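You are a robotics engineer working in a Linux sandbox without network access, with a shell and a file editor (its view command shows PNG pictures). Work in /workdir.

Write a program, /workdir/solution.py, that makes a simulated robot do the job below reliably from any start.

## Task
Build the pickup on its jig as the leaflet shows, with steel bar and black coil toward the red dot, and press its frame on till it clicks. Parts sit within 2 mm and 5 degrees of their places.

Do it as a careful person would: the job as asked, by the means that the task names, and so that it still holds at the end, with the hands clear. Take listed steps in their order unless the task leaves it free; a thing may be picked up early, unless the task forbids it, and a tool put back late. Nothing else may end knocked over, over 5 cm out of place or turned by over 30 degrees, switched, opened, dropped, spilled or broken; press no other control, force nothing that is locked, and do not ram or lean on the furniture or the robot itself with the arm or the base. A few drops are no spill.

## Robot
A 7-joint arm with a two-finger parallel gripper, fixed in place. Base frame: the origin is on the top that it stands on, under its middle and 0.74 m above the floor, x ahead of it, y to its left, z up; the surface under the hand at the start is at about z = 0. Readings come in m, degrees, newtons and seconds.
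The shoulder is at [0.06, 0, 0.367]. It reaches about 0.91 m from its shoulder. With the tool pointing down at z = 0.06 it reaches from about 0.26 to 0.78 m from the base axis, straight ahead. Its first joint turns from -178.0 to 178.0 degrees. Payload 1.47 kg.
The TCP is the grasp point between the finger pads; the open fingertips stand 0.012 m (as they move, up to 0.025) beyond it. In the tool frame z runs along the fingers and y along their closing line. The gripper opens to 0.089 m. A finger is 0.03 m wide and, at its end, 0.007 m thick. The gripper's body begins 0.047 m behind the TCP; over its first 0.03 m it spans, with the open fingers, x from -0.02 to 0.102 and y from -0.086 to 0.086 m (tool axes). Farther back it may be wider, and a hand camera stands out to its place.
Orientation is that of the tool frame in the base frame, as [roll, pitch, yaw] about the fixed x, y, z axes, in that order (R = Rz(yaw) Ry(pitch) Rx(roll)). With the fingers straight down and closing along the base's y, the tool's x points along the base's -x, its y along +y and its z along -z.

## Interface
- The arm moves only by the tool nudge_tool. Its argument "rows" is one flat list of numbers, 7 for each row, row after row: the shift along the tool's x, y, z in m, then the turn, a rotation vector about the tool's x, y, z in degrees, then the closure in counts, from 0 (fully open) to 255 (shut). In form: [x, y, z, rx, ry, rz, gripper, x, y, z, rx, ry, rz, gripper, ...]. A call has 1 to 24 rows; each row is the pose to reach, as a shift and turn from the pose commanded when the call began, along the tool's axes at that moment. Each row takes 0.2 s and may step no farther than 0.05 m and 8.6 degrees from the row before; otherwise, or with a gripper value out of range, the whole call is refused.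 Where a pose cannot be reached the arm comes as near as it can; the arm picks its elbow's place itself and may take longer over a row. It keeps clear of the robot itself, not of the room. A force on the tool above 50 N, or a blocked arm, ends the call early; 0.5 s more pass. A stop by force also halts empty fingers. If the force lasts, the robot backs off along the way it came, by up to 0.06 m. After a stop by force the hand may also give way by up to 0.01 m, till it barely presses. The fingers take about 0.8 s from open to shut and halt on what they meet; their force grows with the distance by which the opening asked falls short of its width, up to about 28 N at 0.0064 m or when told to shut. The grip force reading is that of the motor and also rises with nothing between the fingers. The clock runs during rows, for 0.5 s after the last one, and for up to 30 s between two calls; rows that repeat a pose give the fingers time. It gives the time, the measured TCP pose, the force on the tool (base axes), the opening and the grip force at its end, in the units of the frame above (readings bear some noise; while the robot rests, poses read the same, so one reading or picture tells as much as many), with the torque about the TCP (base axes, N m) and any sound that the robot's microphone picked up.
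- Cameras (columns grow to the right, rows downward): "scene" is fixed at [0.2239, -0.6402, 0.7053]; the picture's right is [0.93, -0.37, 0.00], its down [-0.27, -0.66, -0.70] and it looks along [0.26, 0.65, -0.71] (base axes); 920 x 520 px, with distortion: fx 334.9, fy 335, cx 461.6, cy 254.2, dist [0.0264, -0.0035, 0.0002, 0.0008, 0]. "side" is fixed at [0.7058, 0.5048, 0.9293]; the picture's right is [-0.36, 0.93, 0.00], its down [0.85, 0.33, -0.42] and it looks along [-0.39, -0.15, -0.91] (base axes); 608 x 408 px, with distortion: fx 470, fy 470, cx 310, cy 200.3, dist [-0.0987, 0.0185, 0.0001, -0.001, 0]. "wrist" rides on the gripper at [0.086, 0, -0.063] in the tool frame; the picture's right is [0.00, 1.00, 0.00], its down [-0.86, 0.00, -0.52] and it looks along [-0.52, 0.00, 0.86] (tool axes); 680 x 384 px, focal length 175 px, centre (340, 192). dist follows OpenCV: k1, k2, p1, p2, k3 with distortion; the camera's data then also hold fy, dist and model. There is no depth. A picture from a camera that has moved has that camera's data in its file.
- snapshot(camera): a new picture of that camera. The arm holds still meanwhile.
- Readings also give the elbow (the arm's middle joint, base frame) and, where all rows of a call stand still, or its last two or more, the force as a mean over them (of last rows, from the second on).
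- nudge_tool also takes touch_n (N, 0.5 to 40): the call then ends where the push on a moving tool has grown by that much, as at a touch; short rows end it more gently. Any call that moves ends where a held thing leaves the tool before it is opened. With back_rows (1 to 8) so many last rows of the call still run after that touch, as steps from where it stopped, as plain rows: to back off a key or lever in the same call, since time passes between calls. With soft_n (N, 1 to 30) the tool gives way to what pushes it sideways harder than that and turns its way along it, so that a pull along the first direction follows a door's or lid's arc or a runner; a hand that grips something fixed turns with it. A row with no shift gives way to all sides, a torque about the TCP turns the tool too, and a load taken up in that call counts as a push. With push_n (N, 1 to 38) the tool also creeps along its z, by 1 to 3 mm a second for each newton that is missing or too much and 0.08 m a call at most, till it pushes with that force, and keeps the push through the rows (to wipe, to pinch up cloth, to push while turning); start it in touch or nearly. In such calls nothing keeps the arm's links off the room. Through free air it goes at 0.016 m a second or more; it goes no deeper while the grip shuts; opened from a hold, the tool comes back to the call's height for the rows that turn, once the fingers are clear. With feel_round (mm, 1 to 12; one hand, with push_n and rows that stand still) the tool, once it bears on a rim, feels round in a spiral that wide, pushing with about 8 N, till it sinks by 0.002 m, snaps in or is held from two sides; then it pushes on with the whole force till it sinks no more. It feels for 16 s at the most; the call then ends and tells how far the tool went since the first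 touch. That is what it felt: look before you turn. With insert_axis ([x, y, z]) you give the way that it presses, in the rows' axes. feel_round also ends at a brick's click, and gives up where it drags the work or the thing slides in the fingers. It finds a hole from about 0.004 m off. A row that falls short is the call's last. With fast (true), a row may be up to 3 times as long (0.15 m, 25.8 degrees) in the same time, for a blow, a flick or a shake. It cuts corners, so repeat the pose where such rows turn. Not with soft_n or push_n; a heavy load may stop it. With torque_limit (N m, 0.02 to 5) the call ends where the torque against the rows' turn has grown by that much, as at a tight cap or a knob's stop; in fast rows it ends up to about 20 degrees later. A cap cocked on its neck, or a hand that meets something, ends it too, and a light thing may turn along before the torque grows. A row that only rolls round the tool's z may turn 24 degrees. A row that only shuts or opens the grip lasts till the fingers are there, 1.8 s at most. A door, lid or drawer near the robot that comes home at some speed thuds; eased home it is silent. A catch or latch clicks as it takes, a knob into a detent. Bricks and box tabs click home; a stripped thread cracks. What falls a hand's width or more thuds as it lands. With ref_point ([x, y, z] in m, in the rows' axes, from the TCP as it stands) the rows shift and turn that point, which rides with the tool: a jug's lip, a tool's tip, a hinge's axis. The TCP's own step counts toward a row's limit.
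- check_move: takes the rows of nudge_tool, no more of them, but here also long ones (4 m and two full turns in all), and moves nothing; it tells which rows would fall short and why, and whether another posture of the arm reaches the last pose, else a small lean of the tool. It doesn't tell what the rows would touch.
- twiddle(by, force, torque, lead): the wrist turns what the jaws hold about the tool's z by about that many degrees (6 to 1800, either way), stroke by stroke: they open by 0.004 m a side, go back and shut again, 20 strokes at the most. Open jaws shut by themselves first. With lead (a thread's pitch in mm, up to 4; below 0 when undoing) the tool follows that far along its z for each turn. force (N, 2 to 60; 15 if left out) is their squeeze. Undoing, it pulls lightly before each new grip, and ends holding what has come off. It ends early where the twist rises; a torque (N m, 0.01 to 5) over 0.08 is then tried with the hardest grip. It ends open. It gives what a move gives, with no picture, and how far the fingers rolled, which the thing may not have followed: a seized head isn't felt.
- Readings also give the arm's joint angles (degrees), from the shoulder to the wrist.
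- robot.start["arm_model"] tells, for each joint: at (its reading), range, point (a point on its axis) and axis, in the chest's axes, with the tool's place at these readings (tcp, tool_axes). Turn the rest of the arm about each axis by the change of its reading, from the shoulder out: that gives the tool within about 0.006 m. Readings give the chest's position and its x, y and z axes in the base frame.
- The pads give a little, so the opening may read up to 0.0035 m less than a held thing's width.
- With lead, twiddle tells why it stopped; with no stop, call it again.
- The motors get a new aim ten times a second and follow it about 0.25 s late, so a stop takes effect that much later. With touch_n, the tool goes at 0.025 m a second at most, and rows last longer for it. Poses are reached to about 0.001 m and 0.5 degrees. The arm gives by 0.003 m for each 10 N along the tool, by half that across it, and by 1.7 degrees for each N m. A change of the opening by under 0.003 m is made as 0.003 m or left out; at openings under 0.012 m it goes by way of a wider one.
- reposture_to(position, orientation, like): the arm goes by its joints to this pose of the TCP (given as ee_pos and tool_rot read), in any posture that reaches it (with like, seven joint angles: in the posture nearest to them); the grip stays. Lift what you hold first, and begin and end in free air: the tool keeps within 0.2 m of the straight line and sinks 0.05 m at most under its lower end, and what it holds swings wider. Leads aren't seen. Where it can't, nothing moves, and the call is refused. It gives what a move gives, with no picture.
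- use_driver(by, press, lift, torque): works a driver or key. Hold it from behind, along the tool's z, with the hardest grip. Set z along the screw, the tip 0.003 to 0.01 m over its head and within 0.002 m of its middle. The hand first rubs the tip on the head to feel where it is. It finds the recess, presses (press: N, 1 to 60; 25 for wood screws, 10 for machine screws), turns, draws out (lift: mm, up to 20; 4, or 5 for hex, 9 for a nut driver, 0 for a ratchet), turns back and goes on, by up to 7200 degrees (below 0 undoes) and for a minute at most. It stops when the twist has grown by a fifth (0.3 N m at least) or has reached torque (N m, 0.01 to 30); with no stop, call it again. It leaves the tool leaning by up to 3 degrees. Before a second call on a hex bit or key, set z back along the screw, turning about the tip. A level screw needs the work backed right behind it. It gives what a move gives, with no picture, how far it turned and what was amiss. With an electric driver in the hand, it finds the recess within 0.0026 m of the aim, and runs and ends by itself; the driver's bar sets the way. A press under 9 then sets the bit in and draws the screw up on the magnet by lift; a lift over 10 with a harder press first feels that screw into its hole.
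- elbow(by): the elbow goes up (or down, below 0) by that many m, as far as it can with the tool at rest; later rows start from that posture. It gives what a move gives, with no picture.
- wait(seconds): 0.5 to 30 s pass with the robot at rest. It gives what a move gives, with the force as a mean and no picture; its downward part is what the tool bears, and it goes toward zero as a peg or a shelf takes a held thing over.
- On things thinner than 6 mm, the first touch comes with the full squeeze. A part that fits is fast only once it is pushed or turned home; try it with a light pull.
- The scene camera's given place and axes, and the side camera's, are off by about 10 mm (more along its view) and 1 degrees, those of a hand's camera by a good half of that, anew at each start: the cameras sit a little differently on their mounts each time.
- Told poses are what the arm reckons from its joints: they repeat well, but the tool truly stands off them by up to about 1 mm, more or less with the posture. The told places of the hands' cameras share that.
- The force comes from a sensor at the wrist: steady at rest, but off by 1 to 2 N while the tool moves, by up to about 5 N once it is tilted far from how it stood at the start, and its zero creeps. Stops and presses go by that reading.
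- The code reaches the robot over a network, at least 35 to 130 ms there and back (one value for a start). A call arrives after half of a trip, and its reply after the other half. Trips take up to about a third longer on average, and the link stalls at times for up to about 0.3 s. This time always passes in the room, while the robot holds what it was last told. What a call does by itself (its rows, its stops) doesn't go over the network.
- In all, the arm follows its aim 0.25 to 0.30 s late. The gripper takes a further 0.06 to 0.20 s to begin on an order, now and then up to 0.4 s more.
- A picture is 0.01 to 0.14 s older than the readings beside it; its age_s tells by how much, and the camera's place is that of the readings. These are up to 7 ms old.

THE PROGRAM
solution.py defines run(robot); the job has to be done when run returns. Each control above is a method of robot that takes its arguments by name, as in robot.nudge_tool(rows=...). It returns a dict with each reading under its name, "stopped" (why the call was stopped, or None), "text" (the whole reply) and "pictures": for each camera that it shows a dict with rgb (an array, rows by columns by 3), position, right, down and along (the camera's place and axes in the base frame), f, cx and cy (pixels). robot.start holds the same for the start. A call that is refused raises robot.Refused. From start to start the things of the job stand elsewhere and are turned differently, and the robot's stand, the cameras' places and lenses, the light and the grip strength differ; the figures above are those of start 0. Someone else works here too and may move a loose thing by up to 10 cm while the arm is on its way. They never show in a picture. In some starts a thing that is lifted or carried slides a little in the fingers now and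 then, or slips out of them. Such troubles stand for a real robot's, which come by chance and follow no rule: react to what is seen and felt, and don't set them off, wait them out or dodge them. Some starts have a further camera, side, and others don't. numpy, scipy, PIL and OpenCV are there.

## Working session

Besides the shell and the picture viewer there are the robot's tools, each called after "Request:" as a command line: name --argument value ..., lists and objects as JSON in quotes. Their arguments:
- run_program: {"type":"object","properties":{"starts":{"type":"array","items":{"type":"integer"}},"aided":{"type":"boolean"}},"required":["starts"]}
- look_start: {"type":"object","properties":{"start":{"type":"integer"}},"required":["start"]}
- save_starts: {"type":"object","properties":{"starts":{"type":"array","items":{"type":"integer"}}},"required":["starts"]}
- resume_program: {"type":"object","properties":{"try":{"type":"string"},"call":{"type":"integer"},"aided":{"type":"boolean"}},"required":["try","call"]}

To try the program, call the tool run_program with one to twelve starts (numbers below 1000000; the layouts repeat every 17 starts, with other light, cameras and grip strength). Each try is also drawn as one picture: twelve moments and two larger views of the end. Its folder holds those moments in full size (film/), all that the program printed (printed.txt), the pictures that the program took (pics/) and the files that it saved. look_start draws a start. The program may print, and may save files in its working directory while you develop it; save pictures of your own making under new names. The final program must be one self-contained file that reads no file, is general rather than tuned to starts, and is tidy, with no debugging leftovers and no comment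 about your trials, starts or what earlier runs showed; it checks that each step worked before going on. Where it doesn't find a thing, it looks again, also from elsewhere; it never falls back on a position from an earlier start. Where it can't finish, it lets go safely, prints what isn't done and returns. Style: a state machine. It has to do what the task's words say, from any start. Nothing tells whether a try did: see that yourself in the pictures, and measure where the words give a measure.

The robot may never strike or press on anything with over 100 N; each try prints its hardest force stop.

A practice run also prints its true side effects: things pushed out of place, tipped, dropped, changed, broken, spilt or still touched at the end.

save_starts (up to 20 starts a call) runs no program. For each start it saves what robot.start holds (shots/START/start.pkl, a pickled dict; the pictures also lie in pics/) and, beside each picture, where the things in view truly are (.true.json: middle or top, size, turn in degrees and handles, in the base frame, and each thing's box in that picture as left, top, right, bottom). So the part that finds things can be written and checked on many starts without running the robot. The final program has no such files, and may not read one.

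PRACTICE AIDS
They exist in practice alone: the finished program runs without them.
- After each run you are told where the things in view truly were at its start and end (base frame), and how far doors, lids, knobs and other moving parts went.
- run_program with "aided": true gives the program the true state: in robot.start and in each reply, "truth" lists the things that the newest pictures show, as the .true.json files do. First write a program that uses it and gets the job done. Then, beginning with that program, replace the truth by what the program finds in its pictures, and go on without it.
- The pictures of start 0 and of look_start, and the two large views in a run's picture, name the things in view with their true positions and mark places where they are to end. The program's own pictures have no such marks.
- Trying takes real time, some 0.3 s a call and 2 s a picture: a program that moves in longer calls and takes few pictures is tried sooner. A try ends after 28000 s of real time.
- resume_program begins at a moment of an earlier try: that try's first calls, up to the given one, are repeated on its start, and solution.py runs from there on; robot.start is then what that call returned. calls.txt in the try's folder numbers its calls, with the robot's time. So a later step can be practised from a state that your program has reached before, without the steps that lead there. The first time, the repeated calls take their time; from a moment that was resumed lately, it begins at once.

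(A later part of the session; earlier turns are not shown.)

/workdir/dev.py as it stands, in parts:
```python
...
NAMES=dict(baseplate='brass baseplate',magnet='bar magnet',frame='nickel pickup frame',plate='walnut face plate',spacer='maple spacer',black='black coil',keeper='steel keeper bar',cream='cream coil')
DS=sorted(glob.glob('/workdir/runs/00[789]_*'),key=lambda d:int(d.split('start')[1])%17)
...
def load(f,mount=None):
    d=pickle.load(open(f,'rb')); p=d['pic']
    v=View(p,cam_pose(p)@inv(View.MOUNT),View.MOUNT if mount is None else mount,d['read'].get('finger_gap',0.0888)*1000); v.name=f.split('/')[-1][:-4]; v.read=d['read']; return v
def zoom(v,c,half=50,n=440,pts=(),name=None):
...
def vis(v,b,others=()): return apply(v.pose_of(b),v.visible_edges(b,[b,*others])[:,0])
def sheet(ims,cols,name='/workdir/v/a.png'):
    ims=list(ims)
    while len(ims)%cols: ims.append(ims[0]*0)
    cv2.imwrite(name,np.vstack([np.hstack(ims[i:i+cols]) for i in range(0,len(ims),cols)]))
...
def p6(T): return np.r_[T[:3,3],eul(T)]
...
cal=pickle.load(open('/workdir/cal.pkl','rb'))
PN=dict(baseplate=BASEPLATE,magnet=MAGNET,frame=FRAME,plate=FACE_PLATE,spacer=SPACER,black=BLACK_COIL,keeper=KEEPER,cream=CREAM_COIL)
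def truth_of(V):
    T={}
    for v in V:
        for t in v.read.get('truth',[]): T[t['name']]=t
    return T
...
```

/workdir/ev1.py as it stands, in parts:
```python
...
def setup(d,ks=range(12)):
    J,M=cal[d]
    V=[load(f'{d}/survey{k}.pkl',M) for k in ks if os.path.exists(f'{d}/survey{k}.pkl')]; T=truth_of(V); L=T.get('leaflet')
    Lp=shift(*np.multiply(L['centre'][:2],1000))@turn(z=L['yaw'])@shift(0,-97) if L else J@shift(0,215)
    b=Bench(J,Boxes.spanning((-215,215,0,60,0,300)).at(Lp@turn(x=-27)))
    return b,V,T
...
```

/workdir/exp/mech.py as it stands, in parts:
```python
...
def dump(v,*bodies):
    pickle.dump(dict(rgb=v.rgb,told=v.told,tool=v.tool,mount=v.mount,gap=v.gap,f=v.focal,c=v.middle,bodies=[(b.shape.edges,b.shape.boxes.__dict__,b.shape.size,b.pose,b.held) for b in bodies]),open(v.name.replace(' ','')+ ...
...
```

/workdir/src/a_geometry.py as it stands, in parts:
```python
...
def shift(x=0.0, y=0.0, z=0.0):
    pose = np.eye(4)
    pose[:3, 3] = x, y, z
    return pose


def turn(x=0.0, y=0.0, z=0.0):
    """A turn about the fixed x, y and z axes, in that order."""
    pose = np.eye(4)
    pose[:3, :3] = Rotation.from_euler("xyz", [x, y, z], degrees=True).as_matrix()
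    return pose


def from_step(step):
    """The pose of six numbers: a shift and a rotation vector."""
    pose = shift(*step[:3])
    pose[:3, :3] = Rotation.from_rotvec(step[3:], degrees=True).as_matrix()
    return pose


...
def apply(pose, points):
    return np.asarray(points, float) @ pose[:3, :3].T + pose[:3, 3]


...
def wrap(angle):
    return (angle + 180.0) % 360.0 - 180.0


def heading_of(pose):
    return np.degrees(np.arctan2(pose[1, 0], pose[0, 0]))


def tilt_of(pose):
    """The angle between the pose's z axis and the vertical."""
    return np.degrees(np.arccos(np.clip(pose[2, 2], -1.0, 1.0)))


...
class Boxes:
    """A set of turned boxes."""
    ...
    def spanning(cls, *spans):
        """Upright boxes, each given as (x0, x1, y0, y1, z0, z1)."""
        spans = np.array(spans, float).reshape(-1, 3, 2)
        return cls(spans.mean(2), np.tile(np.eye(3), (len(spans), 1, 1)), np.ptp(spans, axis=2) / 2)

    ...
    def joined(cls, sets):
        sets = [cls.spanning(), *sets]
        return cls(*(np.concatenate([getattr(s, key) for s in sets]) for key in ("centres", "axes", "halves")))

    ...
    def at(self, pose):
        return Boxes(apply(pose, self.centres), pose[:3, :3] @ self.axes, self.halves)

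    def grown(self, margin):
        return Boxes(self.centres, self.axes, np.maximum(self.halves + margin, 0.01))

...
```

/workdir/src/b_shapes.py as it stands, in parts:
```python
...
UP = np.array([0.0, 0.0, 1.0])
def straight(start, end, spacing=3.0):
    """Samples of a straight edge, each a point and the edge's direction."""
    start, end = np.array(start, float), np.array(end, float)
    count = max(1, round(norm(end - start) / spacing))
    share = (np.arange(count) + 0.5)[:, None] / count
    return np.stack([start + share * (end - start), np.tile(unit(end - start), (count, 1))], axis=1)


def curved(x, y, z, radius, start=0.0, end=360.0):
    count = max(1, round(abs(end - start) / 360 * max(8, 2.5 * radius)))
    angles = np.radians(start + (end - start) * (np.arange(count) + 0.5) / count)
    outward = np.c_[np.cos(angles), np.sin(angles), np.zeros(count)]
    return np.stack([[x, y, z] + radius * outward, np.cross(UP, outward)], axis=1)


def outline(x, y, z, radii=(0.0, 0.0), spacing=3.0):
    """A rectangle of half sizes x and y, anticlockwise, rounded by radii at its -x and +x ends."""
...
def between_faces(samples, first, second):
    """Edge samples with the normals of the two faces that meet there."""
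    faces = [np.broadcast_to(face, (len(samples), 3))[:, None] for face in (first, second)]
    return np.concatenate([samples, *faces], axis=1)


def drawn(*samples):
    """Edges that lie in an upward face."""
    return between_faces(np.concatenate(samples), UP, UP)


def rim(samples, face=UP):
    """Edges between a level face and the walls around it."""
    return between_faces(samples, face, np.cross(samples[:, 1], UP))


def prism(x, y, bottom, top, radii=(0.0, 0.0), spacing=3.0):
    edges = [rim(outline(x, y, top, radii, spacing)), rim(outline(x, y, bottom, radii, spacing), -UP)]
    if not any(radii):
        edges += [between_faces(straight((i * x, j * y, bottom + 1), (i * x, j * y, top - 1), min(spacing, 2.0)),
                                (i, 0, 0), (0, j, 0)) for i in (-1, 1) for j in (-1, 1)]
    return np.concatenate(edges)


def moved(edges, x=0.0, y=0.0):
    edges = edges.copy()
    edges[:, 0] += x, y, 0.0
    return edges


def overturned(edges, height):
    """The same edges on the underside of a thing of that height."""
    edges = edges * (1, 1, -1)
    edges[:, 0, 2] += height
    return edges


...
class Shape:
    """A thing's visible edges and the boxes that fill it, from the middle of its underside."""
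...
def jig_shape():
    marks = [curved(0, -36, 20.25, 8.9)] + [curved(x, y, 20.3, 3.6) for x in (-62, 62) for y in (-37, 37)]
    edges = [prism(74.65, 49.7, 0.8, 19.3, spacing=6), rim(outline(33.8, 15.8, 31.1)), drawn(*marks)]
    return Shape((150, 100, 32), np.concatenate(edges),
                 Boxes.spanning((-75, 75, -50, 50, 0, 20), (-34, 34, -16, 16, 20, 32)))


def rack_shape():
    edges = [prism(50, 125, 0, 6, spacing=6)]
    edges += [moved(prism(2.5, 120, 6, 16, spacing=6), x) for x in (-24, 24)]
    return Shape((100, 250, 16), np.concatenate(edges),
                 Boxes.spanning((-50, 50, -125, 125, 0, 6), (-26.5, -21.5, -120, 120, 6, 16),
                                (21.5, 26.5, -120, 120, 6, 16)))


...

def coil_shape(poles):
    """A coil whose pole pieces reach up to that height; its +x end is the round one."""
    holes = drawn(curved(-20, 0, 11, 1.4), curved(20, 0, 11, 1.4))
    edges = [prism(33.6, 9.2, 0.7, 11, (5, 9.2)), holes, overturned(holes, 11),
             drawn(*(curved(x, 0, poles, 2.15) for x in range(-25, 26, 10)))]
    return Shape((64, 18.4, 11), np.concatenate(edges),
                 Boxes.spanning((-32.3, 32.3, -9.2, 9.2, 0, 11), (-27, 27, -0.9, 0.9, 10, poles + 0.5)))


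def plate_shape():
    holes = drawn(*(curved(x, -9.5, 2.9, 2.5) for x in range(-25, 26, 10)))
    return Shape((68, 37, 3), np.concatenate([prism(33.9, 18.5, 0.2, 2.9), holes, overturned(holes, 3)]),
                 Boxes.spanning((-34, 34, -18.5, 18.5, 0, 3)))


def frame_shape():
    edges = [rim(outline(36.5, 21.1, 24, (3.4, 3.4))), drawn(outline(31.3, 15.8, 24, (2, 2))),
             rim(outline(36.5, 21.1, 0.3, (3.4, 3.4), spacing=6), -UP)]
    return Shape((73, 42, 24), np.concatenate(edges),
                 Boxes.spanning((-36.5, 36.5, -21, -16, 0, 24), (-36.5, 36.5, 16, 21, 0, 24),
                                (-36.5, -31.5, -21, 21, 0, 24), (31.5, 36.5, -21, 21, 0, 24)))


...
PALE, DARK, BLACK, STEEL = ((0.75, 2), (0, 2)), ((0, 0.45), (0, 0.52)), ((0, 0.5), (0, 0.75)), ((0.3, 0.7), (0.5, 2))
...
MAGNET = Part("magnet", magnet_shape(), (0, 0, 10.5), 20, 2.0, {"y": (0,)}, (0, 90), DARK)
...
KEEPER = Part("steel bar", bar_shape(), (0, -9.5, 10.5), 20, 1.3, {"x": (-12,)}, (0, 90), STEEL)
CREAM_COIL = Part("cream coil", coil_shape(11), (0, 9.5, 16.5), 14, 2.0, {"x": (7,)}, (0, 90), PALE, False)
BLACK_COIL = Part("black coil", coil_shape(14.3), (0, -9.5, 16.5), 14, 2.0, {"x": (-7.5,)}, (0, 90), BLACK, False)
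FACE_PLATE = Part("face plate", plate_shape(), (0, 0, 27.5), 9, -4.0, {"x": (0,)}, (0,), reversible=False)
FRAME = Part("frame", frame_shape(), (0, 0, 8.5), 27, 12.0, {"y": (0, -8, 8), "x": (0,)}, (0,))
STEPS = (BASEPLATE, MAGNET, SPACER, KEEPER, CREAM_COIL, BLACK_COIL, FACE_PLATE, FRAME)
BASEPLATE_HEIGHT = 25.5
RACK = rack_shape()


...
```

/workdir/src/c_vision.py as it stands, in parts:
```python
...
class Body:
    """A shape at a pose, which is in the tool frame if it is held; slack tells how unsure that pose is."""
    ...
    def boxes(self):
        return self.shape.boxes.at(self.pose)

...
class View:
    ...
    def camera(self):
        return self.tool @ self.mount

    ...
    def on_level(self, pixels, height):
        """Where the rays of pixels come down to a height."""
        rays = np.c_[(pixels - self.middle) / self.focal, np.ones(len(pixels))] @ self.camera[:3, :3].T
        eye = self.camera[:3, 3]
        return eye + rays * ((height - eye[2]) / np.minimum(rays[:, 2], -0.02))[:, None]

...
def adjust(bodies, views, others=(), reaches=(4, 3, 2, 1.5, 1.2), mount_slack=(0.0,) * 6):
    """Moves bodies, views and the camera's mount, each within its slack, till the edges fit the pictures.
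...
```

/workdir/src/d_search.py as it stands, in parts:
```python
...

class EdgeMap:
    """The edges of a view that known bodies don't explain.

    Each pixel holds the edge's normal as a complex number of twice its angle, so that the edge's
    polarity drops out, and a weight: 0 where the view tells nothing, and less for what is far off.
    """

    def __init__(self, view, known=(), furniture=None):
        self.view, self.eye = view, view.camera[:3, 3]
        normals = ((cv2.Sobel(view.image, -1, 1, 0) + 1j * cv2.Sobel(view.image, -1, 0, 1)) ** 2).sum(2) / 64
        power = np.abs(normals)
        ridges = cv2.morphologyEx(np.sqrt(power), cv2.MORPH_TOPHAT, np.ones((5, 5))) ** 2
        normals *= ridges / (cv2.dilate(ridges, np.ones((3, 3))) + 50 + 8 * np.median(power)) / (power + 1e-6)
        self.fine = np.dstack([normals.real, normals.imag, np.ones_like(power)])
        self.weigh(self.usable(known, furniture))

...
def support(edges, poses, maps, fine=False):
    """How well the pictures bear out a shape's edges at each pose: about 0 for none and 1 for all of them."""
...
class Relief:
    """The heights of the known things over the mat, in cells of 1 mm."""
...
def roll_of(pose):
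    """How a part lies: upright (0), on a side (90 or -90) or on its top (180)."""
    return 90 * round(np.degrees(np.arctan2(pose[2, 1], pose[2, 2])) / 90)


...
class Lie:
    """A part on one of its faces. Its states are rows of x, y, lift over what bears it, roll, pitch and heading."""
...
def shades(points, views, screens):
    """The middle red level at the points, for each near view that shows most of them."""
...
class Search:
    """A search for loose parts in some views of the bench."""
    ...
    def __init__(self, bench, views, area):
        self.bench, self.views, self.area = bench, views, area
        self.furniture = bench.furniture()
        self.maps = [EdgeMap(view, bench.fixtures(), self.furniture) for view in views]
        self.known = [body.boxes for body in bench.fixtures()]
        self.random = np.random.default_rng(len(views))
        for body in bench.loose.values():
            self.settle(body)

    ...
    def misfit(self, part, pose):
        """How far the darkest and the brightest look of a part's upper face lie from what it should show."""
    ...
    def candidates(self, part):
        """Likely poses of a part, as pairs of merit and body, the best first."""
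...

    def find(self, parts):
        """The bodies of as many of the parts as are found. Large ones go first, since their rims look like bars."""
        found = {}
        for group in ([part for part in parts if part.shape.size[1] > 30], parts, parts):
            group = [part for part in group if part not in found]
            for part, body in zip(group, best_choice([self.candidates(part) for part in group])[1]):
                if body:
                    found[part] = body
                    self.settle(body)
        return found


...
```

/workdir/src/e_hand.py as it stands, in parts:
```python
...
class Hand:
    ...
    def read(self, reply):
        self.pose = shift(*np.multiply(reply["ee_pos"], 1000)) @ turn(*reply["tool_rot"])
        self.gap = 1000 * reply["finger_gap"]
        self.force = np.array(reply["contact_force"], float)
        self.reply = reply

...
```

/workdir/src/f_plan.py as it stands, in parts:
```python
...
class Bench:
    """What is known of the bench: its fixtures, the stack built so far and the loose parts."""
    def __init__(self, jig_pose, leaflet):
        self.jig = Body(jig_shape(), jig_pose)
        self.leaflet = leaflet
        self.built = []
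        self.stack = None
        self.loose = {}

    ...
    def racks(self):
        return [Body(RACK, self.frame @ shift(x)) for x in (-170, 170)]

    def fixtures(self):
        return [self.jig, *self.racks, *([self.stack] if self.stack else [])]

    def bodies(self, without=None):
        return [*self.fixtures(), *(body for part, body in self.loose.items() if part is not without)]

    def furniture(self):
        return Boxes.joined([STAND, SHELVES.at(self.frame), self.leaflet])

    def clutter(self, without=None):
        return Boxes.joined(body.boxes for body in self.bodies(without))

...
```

View /workdir/v/a.png

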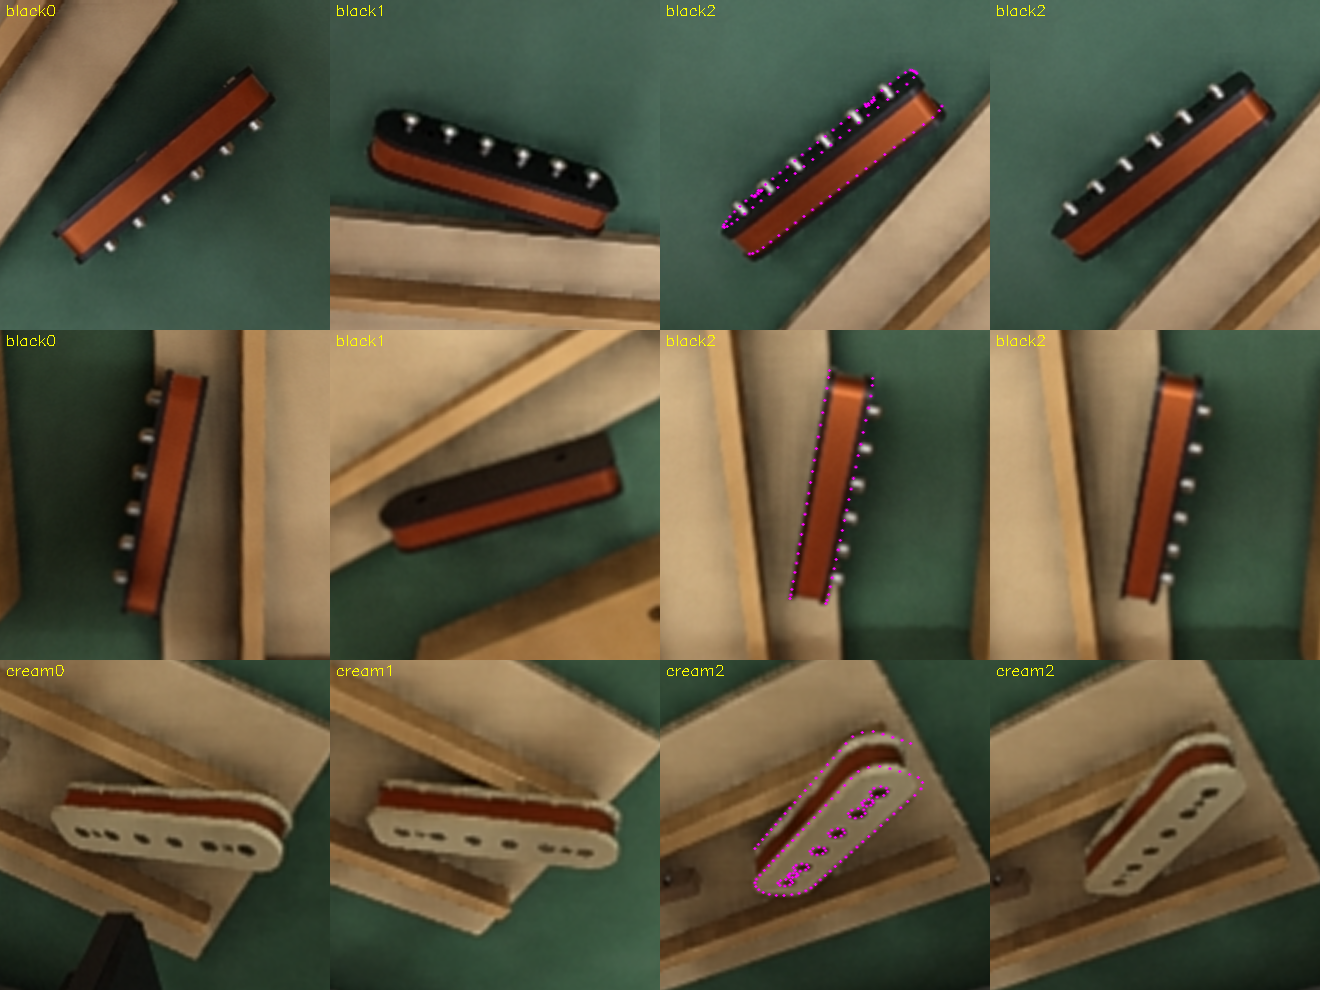

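```bash
cd /workdir && export OMP_NUM_THREADS=1 OPENBLAS_NUM_THREADS=1; mkdir -p bak && cp -r src bak/src_$(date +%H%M) && python3 - <<'EOF'
p='/workdir/src/b_shapes.py'; s=open(p).read()
a=s.index('def coil_shape'); b=s.index('def plate_shape')
s=s[:a]+'''def coil_shape(poles):
    """A coil whose pole pieces reach up to that height; its +x end is the round one."""
    holes = drawn(curved(-20, 0, 11, 1.4), curved(20, 0, 11, 1.4))
    winding = np.concatenate([straight((-27, 8.9, z), (24, 8.9, z)) for z in (1.7, 9.4)])
    screws = [straight((x + side, 0, 11.6), (x + side, 0, poles), 1.3) for x in range(-25, 26, 10) for side in (-2, 2)]
    flank = between_faces(np.concatenate([winding, *(screws if poles > 12 else ())]), (0, 0.2, 0), (0, 0.2, 0))
    edges = [prism(33.6, 9.2, 0.7, 11, (5, 9.2)), holes, overturned(holes, 11), flank, flank * (1, -1, 1),
             drawn(*(curved(x, 0, poles, 2.15) for x in range(-25, 26, 10)))]
    return Shape((64, 18.4, 11), np.concatenate(edges),
                 Boxes.spanning((-32.3, 32.3, -9.2, 9.2, 0, 11), (-27, 27, -0.9, 0.9, 10, poles + 0.5)))


'''+s[b:]
open(p,'w').write(s)
EOF
cat > ev4.py <<'EOF'
from ev1 import *
GT=pickle.load(open('gt.pkl','rb'))
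def job(i):
    d=DS[i]; b,V,T=setup(d); M=cal[d][1]; out=[]
    for n in ('cream','black','plate','magnet','keeper','spacer'):
        p=PN[n]; G=GT[i][n][0]; t=GT[i][n][4]; c0=np.multiply(t['centre'],1000)
        CV=[load(f,M) for f in sorted(glob.glob(f'{d}/{n}[0-2].pkl')+glob.glob(f'{d}/bar[0-2].pkl'))]
        CV=[v for v in CV if norm(v.camera[:2,3]-c0[:2])<130 and v.name[:-1] in (n,'bar') and norm(np.multiply(truth_of([v]).get(NAMES[n],t)['centre'],1000)-c0)<3][:3]
        if len(CV)<2: out.append(n[:3]+' -'); continue
        if abs(wrap(heading_of(G)-t['yaw']))>90: G=G@turn(z=180)
        h=p.shape.size[2]/2
        alts=[turn(),turn(z=180)] if not p.reversible else [turn(),turn(x=90)]
        if n in('cream','black'): alts+=[turn(x=180),turn(y=180)]
        S=[]
        for A in alts:
            body=Body(p.shape,G@shift(z=h)@A@shift(z=-h),(2,2,2,6,4,4)); sh=adjust([body],CV,b.bodies())[0]
            maps=[EdgeMap(v,b.bodies(),b.furniture()) for v in CV]
            S.append((sh,support(p.shape.edges,body.pose[None],maps,True)[0]))
        S=np.array(S); m=S[0]-S[1:].max(0)
        out.append(f'{n[:3]} {S[0,0]*100:.0f},{S[0,1]*100:.0f} d{m[0]*100:+.0f},{m[1]*100:+.0f}')
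    return f'{i:2d} '+' | '.join(out)
if __name__=='__main__':
    with Pool(2) as P:
        for r in P.imap(job,range(17)): print(r)
EOF
python3 ev2.py >/dev/null; python3 ev4.py
```

```text
 0 cre 91,38 d+2,+4 | bla 87,30 d+3,+5 | pla 87,41 d+32,+17 | mag 89,44 d+39,+29 | kee 93,37 d+40,+19 | spa 96,51 d+41,+31
 1 cre 96,47 d-1,+5 | bla 89,28 d+5,+5 | pla 96,38 d+28,+17 | mag 85,39 d+43,+20 | kee 81,46 d+18,+23 | spa 91,42 d+28,+20
 2 cre 95,49 d+3,+6 | bla 82,28 d-3,+4 | pla 88,40 d+35,+17 | mag 89,42 d+44,+20 | kee 89,42 d+26,+18 | spa -
 3 cre 99,48 d+1,+6 | bla 81,30 d+7,+3 | pla 86,38 d+24,+16 | mag 90,39 d+41,+24 | kee 92,40 d+43,+14 | spa 97,51 d+40,+28
 4 cre 74,33 d-11,+2 | bla 82,26 d+4,+3 | pla 92,41 d+34,+17 | mag 94,44 d+33,+23 | kee 78,28 d+24,+9 | spa 97,51 d+39,+20
 5 cre 97,48 d+1,+6 | bla 80,29 d-14,+4 | pla 97,41 d+25,+14 | mag 87,40 d+35,+27 | kee 84,37 d+27,+20 | spa 99,47 d+48,+37
 6 cre 97,46 d-0,+6 | bla 86,29 d+3,+3 | pla 93,39 d+35,+15 | mag 95,44 d+46,+21 | kee 86,38 d+34,+14 | spa 96,50 d+36,+25
 7 cre 92,38 d-4,+5 | bla 73,26 d-7,+3 | pla 90,39 d+33,+17 | mag 97,35 d+55,+18 | kee 90,44 d+35,+24 | spa 91,52 d+28,+22
 8 cre 99,50 d+4,+5 | bla 85,30 d+3,+2 | pla 89,40 d+37,+17 | mag 83,36 d+31,+15 | kee 85,35 d+24,+15 | spa 93,44 d+43,+18
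 9 cre 99,46 d+0,+6 | bla 88,29 d+2,+3 | pla 90,40 d+35,+16 | mag 95,32 d+53,+17 | kee 76,42 d+41,+19 | spa 95,44 d+42,+19
10 cre 91,44 d+6,+5 | bla 87,33 d-1,+5 | pla 93,38 d+37,+17 | mag 92,38 d+59,+18 | kee 97,41 d+62,+17 | spa 79,51 d+30,+24
11 cre 95,50 d-4,+6 | bla 85,28 d+1,+3 | pla 88,41 d+31,+16 | mag 86,30 d+39,+11 | kee 87,44 d+34,+24 | spa 84,53 d+24,+28
12 cre 91,45 d+1,+5 | bla 84,31 d-1,+4 | pla 89,39 d+31,+17 | mag 93,37 d+50,+17 | kee 92,43 d+40,+17 | spa 97,51 d+41,+22
13 cre 97,51 d-1,+7 | bla 41,9 d-7,-4 | pla 98,42 d+39,+19 | mag 84,37 d+46,+21 | kee 90,32 d+38,+15 | spa 92,46 d+40,+27
14 cre 94,48 d-2,+7 | bla 72,26 d+7,+3 | pla 86,37 d+33,+17 | mag - | kee 83,40 d+33,+21 | spa 91,49 d+51,+19
15 cre 88,42 d-1,+5 | bla 88,30 d+9,+3 | pla 89,40 d+30,+17 | mag 95,43 d+48,+27 | kee 95,44 d+38,+23 | spa 96,52 d+47,+33
16 cre 96,48 d+5,+4 | bla 83,32 d+7,+3 | pla 84,39 d+30,+16 | mag 69,35 d+29,+11 | kee 94,45 d+38,+15 | spa 80,45 d+16,+20multiprocessing.pool.RemoteTraceback: 
"""
Traceback (most recent call last):
  File "/workdir/ev2.py", line 14, in job
    c=[(s,P) for s,P in candidates(p,(0,) if t['tilt']<50 else (90,-90),mm,rel,area,3000) if good(p,P,t)]
                        ^^^^^^^^^^
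NameError: name 'candidates' is not defined
"""

The above exception was the direct cause of the following exception:

Traceback (most recent call last):
  File "/workdir/ev2.py", line 19, in <module>
    with Pool(2) as P: R=P.map(job,DS)
                         ~~~~~^^^^^^^^
NameError: name 'candidates' is not defined
```

```bash
cd /workdir && export OMP_NUM_THREADS=1 OPENBLAS_NUM_THREADS=1; cat >> src/d_search.py <<'EOF'


def red_spots(view):
    """The middles of the patches that could be the jig's red dot."""
    red, green, blue = cv2.GaussianBlur(view.image, (0, 0), 0.7).transpose(2, 0, 1)
    mask = (red > 1.8 * green) & (red > 1.8 * blue) & (red > 60)
    _, _, stats, middles = cv2.connectedComponentsWithStats(mask.astype(np.uint8))
    corners = [view.on_level(middles + step, 20.0) for step in ((0, 0), (1, 0), (0, 1))]
    areas = stats[:, cv2.CC_STAT_AREA] * norm(np.cross(corners[1] - corners[0], corners[2] - corners[0]), axis=1)
    return corners[0][(areas > 70) & (areas < 600) & (norm(corners[0], axis=1) < 950)]


def find_jig(view):
    """The jig's pose from its red dot and the edges around it, or None."""
    poses = np.array([shift(x, y) @ turn(z=heading) @ shift(y=36)
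                      for x, y, _ in red_spots(view) for heading in range(0, 360, 2)])
    if not len(poses):
        return None
    edges = np.concatenate([JIG.edges, *(moved(RACK.edges[::4], x) for x in RACK_PLACES)])
    scores = support(edges, poses, [EdgeMap(view)])
    print(scores.max().round(2), np.sort(scores.reshape(-1,180).max(1))[-2:-1].round(2), end=' ')
    return poses[scores.argmax()] if scores.max() > 0.15 else None


def find_leaflet(frame, views):
    """The pose of the leaflet's sheet, which leans back from a line behind the jig, or None."""
    poses = np.array([frame @ shift(x, y) @ turn(x=63, z=heading)
                      for y in range(130, 270, 3) for heading in range(-14, 15, 1) for x in (0,)])
    maps = [EdgeMap(view) for view in views]
    lines = [straight((-210, 0, 0), (210, 0, 0), 8), *(straight((x, 0, 0), (x, 200, 0), 8) for x in (-210, 210))]
    best = poses[np.argsort(-support(drawn(lines[0][8:-8]), poses, maps))[:25]]
    poses = np.array([pose @ shift(x) for pose in best for x in range(-120, 121, 3)])
    scores = support(drawn(*lines), poses, maps)
    print(scores.max().round(2), end=' ')
    return poses[scores.argmax()] if scores.max() > 0.15 else None
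EOF
python3 - <<'EOF'
p='/workdir/src/b_shapes.py'; s=open(p).read()
s=s.replace("RACK = rack_shape()\n","JIG, RACK = jig_shape(), rack_shape()\nRACK_PLACES = (-170, 170)\n")
open(p,'w').write(s)
p='/workdir/src/f_plan.py'; s=open(p).read()
s=s.replace("Body(jig_shape(), jig_pose)","Body(JIG, jig_pose)").replace("for x in (-170, 170)]","for x in RACK_PLACES]")
open(p,'w').write(s)
EOF
cat > t3.py <<'EOF'
from ev1 import *
for i,d in enumerate(DS):
    J,M=cal[d]; v=load(d+'/look0.pkl'); print(i,end=' ')
    P=find_jig(v); print(None if P is None else p6(inv(J)@P)[[0,1,5]],end=' | ')
    V=[load(f,M) for f in [d+'/look0.pkl']+sorted(glob.glob(d+'/jig?.pkl'))[:3]]
    L=find_leaflet(J,V); t=truth_of(V+[load(d+'/look1.pkl')]).get('leaflet')
    if t: Lp=shift(*np.multiply(t['centre'][:2],1000))@turn(z=t['yaw'])@shift(0,-97); print(None if L is None else p6(inv(Lp)@L)[[0,1,5]],p6(inv(J)@Lp)[[0,1,5]])
    else: print(p6(inv(J)@L))
EOF
python3 t3.py
```

```text
0 0.27 [0.05] [-3.31 -5.03 -0.99] | 0.42 [ 2.97  4.36 -0.01] [  9.1  197.8    1.01]
1 0.37 [0.08] [ 0.09 -5.33 -0.09] | 0.51 [4.92 4.35 1.09] [-62.11 174.25  -7.09]
2 0.41 [0.07] [-9.2  -0.66  0.04] | 0.61 [-1.68  3.6  -0.04] [ 43.53 202.88  -1.96]
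3 0.43 [0.05] [ 4.86  4.88 -0.05] | 0.59 [1.57 1.92 0.05] [-22.62 206.87  -2.05]
4 0.4 [0.06] [-1.07 -2.67 -0.04] | 0.56 [2.35 8.08 1.04] [-20.89 189.05  -4.04]
5 0.35 [0.06] [ 4.08 -2.32 -1.03] | 0.59 [-1.06  1.42  0.03] [ 40.03 217.88  -1.03]
6 0.36 [0.06] [ 0.43  6.48 -0.05] | 0.54 [-1.23  4.76  0.05] [ 64.4  159.73   3.95]
7 0.37 [0.06] [-5.49 -0.32 -0.07] | 0.65 [-1.74  7.02  0.07] [-28.01 196.99   1.93]
8 0.37 [0.05] [ 0.47 -1.95 -0.05] | 0.56 [-0.34  3.87 -0.95] [ 12.53 189.58   2.95]
9 0.36 [0.05] [ 2.    4.96 -0.09] | 0.53 [0.53 5.15 0.09] [ 26.86 193.65   5.91]
10 0.29 [0.05] [-3.39 -6.31  0.9 ] | 0.46 [3.14 5.62 0.1 ] [  3.6  184.84   7.9 ]
11 0.44 [0.07] [ 6.28 -6.07 -0.07] | 0.65 [-2.85  4.22  0.07] [ 38.97 211.14   1.93]
12 0.41 [0.06] [-0.62  8.05 -0.07] | 0.56 [-1.2   5.6   0.07] [ 37.2  193.4   -0.07]
13 0.3 [0.06] [ 2.49 -4.18  1.05] | 0.61 [-1.3   3.04 -0.05] [ 58.24 203.95  -0.95]
14 0.37 [0.07] [ 5.03  9.72 -0.03] | 0.63 [1.04 4.61 0.03] [-37.18 210.68  -2.03]
15 0.4 [0.03] [-3.33 -0.5  -0.11] | 0.55 [2.28 5.39 0.11] [-31.83 155.38   3.89]
16 0.38 [0.06] [-3.25  3.68  0.02] | 0.66 [2.86 5.23 0.98] [-48.1  207.5   -2.98]
```

```bash
cd /workdir && export OMP_NUM_THREADS=1 OPENBLAS_NUM_THREADS=1; python3 - <<'EOF'
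p='/workdir/src/d_search.py'; s=open(p).read()
s=s.replace("    print(scores.max().round(2), np.sort(scores.reshape(-1,180).max(1))[-2:-1].round(2), end=' ')\n","").replace("    print(scores.max().round(2), end=' ')\n","")
a=s.index('def find_leaflet')
s=s[:a]+'''def find_leaflet(frame, views):
    """The pose of the leaflet's sheet, which leans back from a line behind the jig, or None."""
    maps = [EdgeMap(view) for view in views]
    foot = straight((-210, 0, 0), (210, 0, 0), 8)
    sides = [straight((x, 0, 0), (x, 200, 0), 8) for x in (-210, 210)]
    poses = np.array([frame @ shift(0, y) @ turn(x=63, z=yaw) for y in range(130, 300, 3) for yaw in range(-14, 15)])
    poses = poses[np.argsort(-support(drawn(foot[8:-8]), poses, maps))[:25]]
    poses = np.array([pose @ shift(x) for pose in poses for x in range(-120, 121, 3)])
    scores = support(drawn(foot, *sides), poses, maps)
    return poses[scores.argmax()] if scores.max() > 0.2 else None
'''
s=s.replace('''        self.maps = [EdgeMap(view, bench.fixtures(), self.furniture) for view in views]
''','''        self.maps = [EdgeMap(view, bench.fixtures(), self.furniture) for view in views]
''')
s=s.replace('''    def find(self, parts):''','''    def examine(self, part, guesses):
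        """Fits a part closely from each guess, every way round. Gives the best merit and its body."""
        turns = [turn()] + [turn(z=180)] * (not part.reversible)
        turns += [way @ turn(x=180) for way in turns if 180 in part.lies]
        middle, fits = shift(z=part.shape.size[2] / 2), []
        for guess, way in itertools.product(guesses, turns):
            body = Body(part.shape, guess @ middle @ way @ inv(middle), (2, 2, 2, 6, 4, 4))
            adjust([body], self.views, self.bench.bodies(without=part), reaches=(3, 2, 1.5, 1.2))
            score = support(part.shape.edges, body.pose[None], self.maps, fine=True)[0]
            fits.append((score - self.LEAST - 0.5 * self.misfit(part, body.pose), body))
        return max(fits, key=lambda fit: fit[0], default=(0.0, None))

    def bedded(self, part, pose):
        """A measured pose, made level if it is about that of the part lying flat on what is under it."""
        if 180 not in part.lies and roll_of(pose) % 360 >= 180:
            pose = pose @ shift(z=part.shape.size[2]) @ turn(x=180)
        lie = Lie(part, roll_of(pose), Relief(Boxes.joined(self.known)))
        centre = (pose @ shift(z=part.shape.size[2] / 2))[:3, 3]
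        level = lie.poses(np.array([[*centre[:2], 0, 0, 0, heading_of(pose)]]))[0]
        level[:2, 3] += (centre - apply(level, (0, 0, part.shape.size[2] / 2)))[:2]
        corners = part.shape.boxes.corners().reshape(-1, 3)
        return level if np.abs(apply(level, corners) - apply(pose, corners))[:, 2].max() < 2.0 else pose

    def find(self, parts):''')
open(p,'w').write(s)
p='/workdir/src/b_shapes.py'; s=open(p).read()
s=s.replace('(0, 90), PALE, False','(0, 90, 180), PALE, False').replace('(0, 90), BLACK, False','(0, 90, 180), BLACK, False').replace('"x": (0,)}, (0,))\nSTEPS','"x": (0,)}, (0, 90, 180))\nSTEPS')
s=s.replace("rim(outline(36.5, 21.1, 0.3, (3.4, 3.4), spacing=6), -UP)]","rim(outline(36.5, 21.1, 0.3, (3.4, 3.4), spacing=6), -UP),\n             overturned(drawn(outline(34.3, 18.9, 0, (2, 2), spacing=6)), 0)]")
open(p,'w').write(s)
p='/workdir/src/f_plan.py'; s=open(p).read()
s=s.replace("MAT = ","SHEET = Boxes.spanning((-215, 215, -3, 300, -60, 5))\nMAT = ").replace("self.leaflet = leaflet","self.leaflet = SHEET.at(leaflet)")
open(p,'w').write(s)
p='/workdir/ev1.py'; s=open(p).read()
s=s.replace("b=Bench(J,Boxes.spanning((-215,215,0,60,0,300)).at(Lp@turn(x=-27)))","b=Bench(J,Lp@shift(0,4)@turn(x=63)); b.wood=np.median(shades(apply(J,outline(50,42,20)[:,0]),V,b.jig.boxes.grown(-1)))")
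s=s.replace("T=truth_of(V); L=T.get('leaflet')","T=truth_of(V); L=T.get('leaflet') or truth_of([load(d+'/look0.pkl'),load(d+'/look1.pkl')]).get('leaflet')")
open(p,'w').write(s)
EOF
cat > ev2.py <<'EOF'
# survey + close-up inspection, as the program would; stores poses
from ev1 import *
def job(d):
    b,V,T=setup(d); J=b.frame; M=cal[d][1]; out={}; txt=[]
    b.loose=Search(b,V,lambda P:(np.abs(apply(inv(J),P)[:,:2]-(0,-15))<(360,260)).all(1)).find(STEPS)
    for n,p in PN.items():
        t=T[NAMES[n]]; c0=np.multiply(t['centre'],1000); old=b.loose.pop(p)
        CV=[load(f,M) for f in sorted(glob.glob(f'{d}/{n}[0-2].pkl')+glob.glob(f'{d}/bar[0-2].pkl'))]
        CV=[v for v in CV if norm(v.camera[:2,3]-c0[:2])<130 and norm(np.multiply(truth_of([v]).get(NAMES[n],t)['centre'],1000)-c0)<3][:2]
        if len(CV)<2: CV=CV+sorted(V,key=lambda v:norm(v.camera[:2,3]-c0[:2]))[:4]
        S=Search(b,CV,lambda P:norm(P[:,:2]-old.centre[:2],axis=1)<55)
        m,body=S.examine(p,[old.pose]+[c.pose for _,c in S.candidates(p)[:2]]); raw=body.pose; body.pose=S.bedded(p,raw); b.loose[p]=body
        out[n]=(body.pose,m,0,len(CV),t); e=norm(body.centre[:2]-c0[:2]); dy=abs(wrap((heading_of(body.pose)-t['yaw'])*(1+p.reversible)))
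        txt.append(f"{n[:3]} {m:.2f} {tilt_of(body.pose):.0f}/{t['tilt']}"+(' !!' if e>3.5 or dy>6 else ''))
    return out,' '.join(txt)
if __name__=='__main__':
    with Pool(2) as P: R=P.map(job,DS)
    pickle.dump([r[0] for r in R],open('gt.pkl','wb'))
    for i,r in enumerate(R): print(i,r[1])
EOF
time python3 ev2.py
```

```text
0 bas 0.24 0/0 mag 0.17 0/0 fra 0.21 0/0 pla 0.23 0/0 spa 0.32 0/0 bla 0.15 30/31 kee 0.18 0/0 cre 0.23 0/0
1 bas 0.20 0/0 mag 0.20 0/0 fra 0.14 0/0 pla 0.20 0/0 spa 0.25 24/25 bla 0.12 0/0 kee 0.28 0/0 cre 0.29 0/0
2 bas 0.38 0/0 mag 0.22 0/0 fra 0.25 22/22 pla 0.23 0/0 spa 0.30 0/0 bla 0.12 20/24 kee 0.24 0/0 cre 0.32 0/0
3 bas 0.26 0/0 mag 0.20 0/0 fra 0.36 0/0 pla 0.22 0/0 spa 0.35 1/0 bla 0.07 2/0 kee 0.22 0/0 cre 0.26 0/0
4 bas 0.19 0/0 mag 0.33 0/0 fra 0.40 0/0 pla 0.22 0/0 spa 0.30 0/0 bla 0.05 0/0 kee 0.14 90/90 cre 0.14 18/19
5 bas 0.26 9/9 mag 0.21 24/23 fra 0.35 0/0 pla 0.22 0/0 spa 0.28 0/0 bla 0.13 0/0 kee 0.18 89/90 cre 0.28 0/0
6 bas 0.23 9/9 mag 0.29 23/23 fra 0.42 0/0 pla 0.19 0/0 spa 0.33 0/0 bla 0.08 0/0 kee 0.19 0/0 cre 0.27 0/0
7 bas 0.25 0/0 mag 0.19 0/0 fra 0.34 0/0 pla 0.22 0/0 spa 0.31 0/0 bla 0.03 19/22 kee 0.27 0/0 cre 0.24 6/6
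8 bas 0.26 0/0 mag 0.15 0/0 fra 0.34 0/0 pla 0.21 0/0 spa 0.20 19/23 !! bla 0.09 1/0 kee 0.21 0/0 cre 0.32 0/0
9 bas 0.23 4/4 mag 0.14 0/0 fra 0.41 0/0 pla 0.21 0/0 spa 0.24 0/0 bla 0.10 0/0 kee 0.26 0/0 cre 0.23 0/0
10 bas 0.21 9/10 mag 0.20 6/11 fra 0.32 0/0 pla 0.21 0/0 spa 0.34 0/0 bla 0.16 0/0 kee 0.21 0/0 cre 0.28 1/0
11 bas 0.30 0/0 mag 0.08 0/0 fra 0.38 0/0 pla 0.24 0/0 spa 0.29 0/0 bla 0.10 0/0 kee 0.28 0/0 cre 0.32 2/0
12 bas 0.32 1/0 mag 0.17 0/0 fra 0.13 0/0 pla 0.23 0/0 spa 0.30 0/0 bla 0.13 17/17 kee 0.25 0/0 cre 0.31 0/0
13 bas 0.36 0/0 mag 0.16 0/0 fra 0.39 4/5 pla 0.25 0/0 spa 0.29 0/0 bla 0.02 90/90 kee 0.12 21/17 cre 0.33 0/0
14 bas 0.31 0/0 mag 0.20 0/0 fra 0.44 0/0 pla 0.21 0/0 spa 0.30 40/41 bla 0.03 92/90 !! kee 0.25 0/0 cre 0.29 19/19
15 bas 0.27 0/0 mag 0.15 90/90 fra -0.02 5/4 pla 0.22 0/0 spa 0.37 0/0 bla 0.12 1/0 kee 0.28 0/0 cre 0.26 0/0
16 bas 0.20 13/11 mag 0.19 0/0 fra 0.38 0/0 pla 0.22 0/0 spa 0.28 0/0 bla 0.12 0/0 kee 0.29 0/0 cre 0.30 11/10
real	2m1.583s
user	3m44.477s
sys	0m2.502s
```

```bash
cd /workdir && export OMP_NUM_THREADS=1 OPENBLAS_NUM_THREADS=1; cat > t3.py <<'EOF'
from ev1 import *
GT=pickle.load(open('gt.pkl','rb')); ims=[]
for i,n in ((8,'spacer'),(14,'black'),(15,'frame'),(12,'frame'),(7,'black'),(11,'magnet')):
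    d=DS[i]; body=Body(PN[n].shape,GT[i][n][0]); print(p6(body.pose),body.centre,GT[i][n][4])
    for k in range(2):
        v=load(f'{d}/{n}{k}.pkl',cal[d][1]); ims.append(zoom(v,body.centre,50,330,[vis(v,body)]))
sheet(ims,4)
EOF
python3 t3.py
```

```text
[486.54 164.88  15.31   6.9  -18.06 -19.22] [485.55 164.84  18.14] {'name': 'maple spacer', 'centre': [0.487, 0.164, 0.017], 'size': [0.058, 0.007, 0.006], 'yaw': 165.0, 'tilt': 23, 'foot_top_z': [0.002, 0.031]}
[ 627.28  131.43   16.87   91.95    2.19 -102.6 ] [621.92 132.64  16.68] {'name': 'black coil', 'centre': [0.62, 0.132, 0.015], 'size': [0.064, 0.018, 0.015], 'yaw': 77.0, 'tilt': 90, 'foot_top_z': [0.006, 0.024]}
[532.33 135.02   3.31  -1.35  -4.33  23.14] [531.39 134.93  15.27] {'name': 'nickel pickup frame', 'centre': [0.53, 0.134, 0.015], 'size': [0.073, 0.042, 0.024], 'yaw': -157.0, 'tilt': 4, 'foot_top_z': [0.0, 0.03]}
[236.58  28.53  16.     0.     0.    13.46] [236.58  28.53  28.  ] {'name': 'nickel pickup frame', 'centre': [0.239, 0.028, 0.028], 'size': [0.073, 0.042, 0.024], 'yaw': 13.0, 'tilt': 0, 'foot_top_z': [0.016, 0.04]}
[611.34 198.     3.92 -18.89   0.92  92.39] [609.55 198.01   9.12] {'name': 'black coil', 'centre': [0.609, 0.199, 0.01], 'size': [0.064, 0.018, 0.015], 'yaw': 92.0, 'tilt': 22, 'foot_top_z': [0.0, 0.02]}
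[ 583.93 -105.92    0.      0.      0.    -49.77] [ 583.93 -105.92    3.  ] {'name': 'bar magnet', 'centre': [0.585, -0.106, 0.003], 'size': [0.058, 0.01, 0.006], 'yaw': 130.0, 'tilt': 0, 'foot_top_z': [0.0, 0.006]}
```

View /workdir/v/a.png

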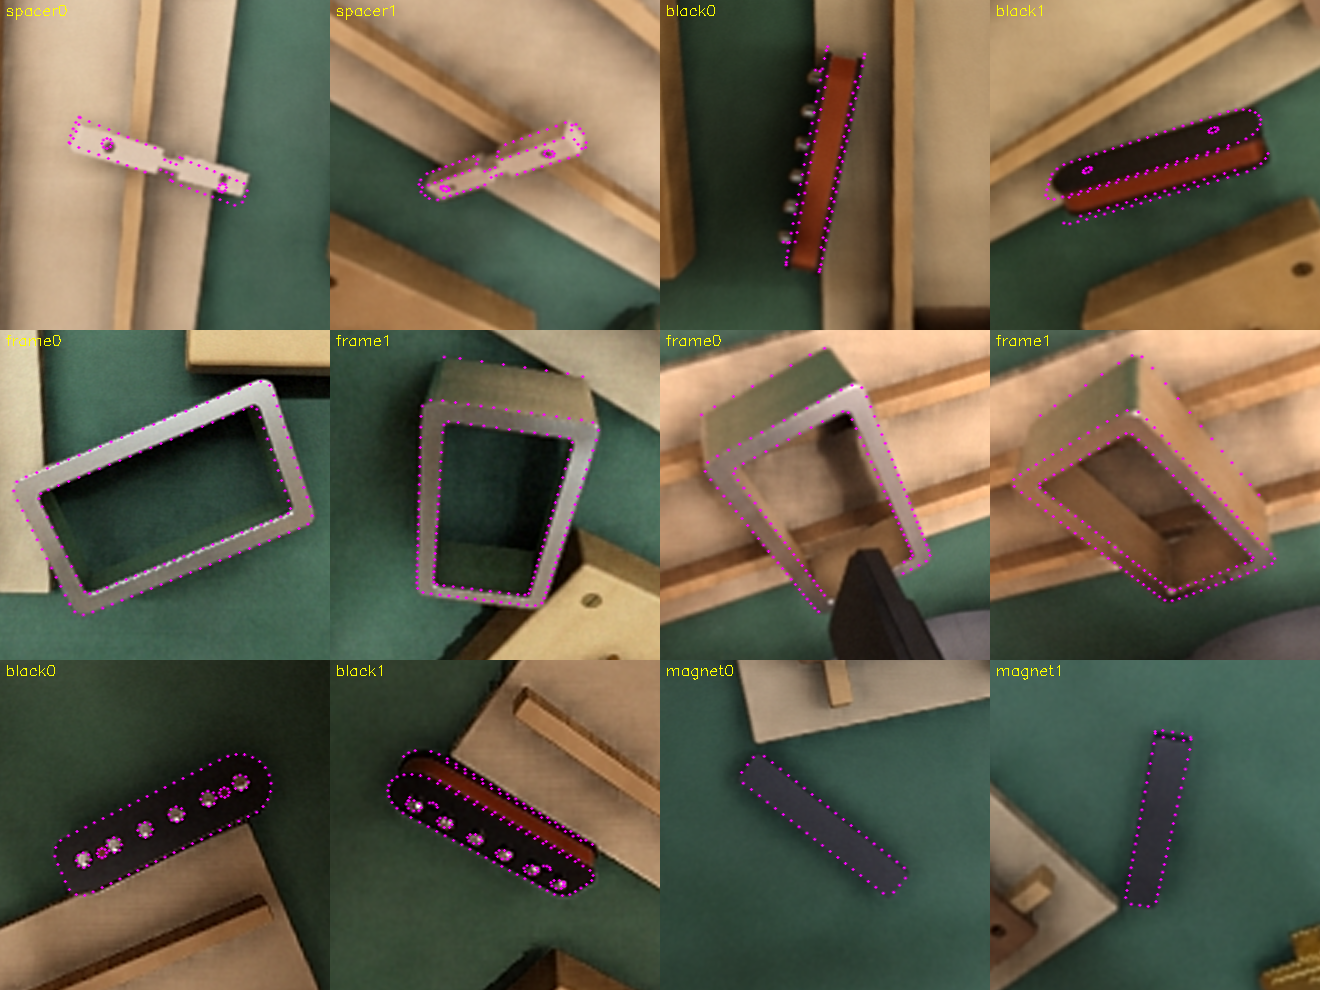

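```bash
cd /workdir && export OMP_NUM_THREADS=1 OPENBLAS_NUM_THREADS=1; python3 - <<'EOF'
p='/workdir/src/d_search.py'; s=open(p).read()
s=s.replace("normals = ((cv2.Sobel(view.image, -1, 1, 0) + 1j * cv2.Sobel(view.image, -1, 0, 1)) ** 2).sum(2) / 64","image = PRE(view.image)\n        normals = ((cv2.Sobel(image, -1, 1, 0) + 1j * cv2.Sobel(image, -1, 0, 1)) ** 2).sum(2) / 64")
s=s.replace("+ 50 + 8 * np.median(power)","+ K0 + K2 * np.median(power)").replace("np.ones((5, 5))","np.ones((K3, K3))").replace("class EdgeMap:","K0=50;K2=8;K3=5;PRE=lambda i:i\nclass EdgeMap:")
open(p,'w').write(s)
EOF
cat > ev5.py <<'EOF'
from ev1 import *
GT=pickle.load(open('gt.pkl','rb'))
def chroma(i,k):
    m=i.mean(2,keepdims=True); return m+k*(i-m)
VAR={'base':(50,8,5,lambda i:i),'k20':(20,6,5,lambda i:i),'k20w7':(20,6,7,lambda i:i),'gam':(30,6,5,lambda i:i**.6*12),'gamw7':(30,6,7,lambda i:i**.6*12),'chr':(30,6,7,lambda i:chroma(i**.6*12,2)),'k10':(8,4,7,lambda i:chroma(i**.6*12,1.5))}
def job(i):
    d=DS[i]; b,V,T=setup(d,(0,2,4,7,9,10)); J=b.frame; R={}
    area=lambda P:(np.abs(apply(inv(J),P)[:,:2]-(0,-15))<(360,260)).all(1)
    for k,(dev.K0,dev.K2,dev.K3,dev.PRE) in VAR.items():
        b.loose={}; S=Search(b,V,area); r=[]
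        for n in ('black','magnet','keeper','spacer','cream'):
            p=PN[n]; L=Lie(p,0,Relief(b.clutter())); P=GT[i][n][0]
            rs=np.random.default_rng(0); PP=np.array([P@from_step(rs.normal(size=6)*(.6,.6,.6,2,1,1)) for _ in range(150)])
            r.append(support(p.shape.edges,PP,S.maps,True).max())
        b.loose={PN[n]:Body(PN[n].shape,GT[i][n][0]) for n in PN}; S=Search(b,V,area); S.LEAST=0; S.misfit=lambda *a:0
        for p in (MAGNET,BLACK_COIL):
            old=p.lies; p.lies=(0,); c=S.candidates(p); p.lies=old; r.append(c[0][0] if c else 0)
        R[k]=r
    return R
if __name__=='__main__':
    with Pool(2) as P: R=P.map(job,range(17))
    for k in VAR:
        a=np.array([r[k] for r in R]); print(f'{k:6}','min',a[:,:5].min(0),'mean',a[:,:5].mean(0),'false mean',a[:,5:].mean(0),'max',a[:,5:].max(0))
EOF
time python3 ev5.py
```

```text
base   min [0.2  0.24 0.22 0.22 0.27] mean [0.25 0.38 0.32 0.36 0.35] false mean [0.24 0.08] max [0.35 0.11]
k20    min [0.21 0.27 0.22 0.22 0.28] mean [0.26 0.41 0.33 0.37 0.35] false mean [0.25 0.08] max [0.39 0.13]
k20w7  min [0.23 0.29 0.23 0.23 0.28] mean [0.28 0.43 0.34 0.38 0.36] false mean [0.26 0.09] max [0.39 0.13]
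gam    min [0.22 0.27 0.22 0.22 0.26] mean [0.27 0.41 0.33 0.36 0.33] false mean [0.25 0.08] max [0.39 0.12]
gamw7  min [0.23 0.28 0.23 0.22 0.26] mean [0.28 0.43 0.34 0.37 0.34] false mean [0.26 0.09] max [0.38 0.13]
chr    min [0.25 0.35 0.24 0.22 0.26] mean [0.29 0.47 0.35 0.38 0.35] false mean [0.26 0.09] max [0.38 0.11]
k10    min [0.25 0.35 0.24 0.23 0.27] mean [0.29 0.47 0.35 0.38 0.35] false mean [0.27 0.09] max [0.39 0.13]
real	1m11.198s
user	2m13.090s
sys	0m0.474s
```

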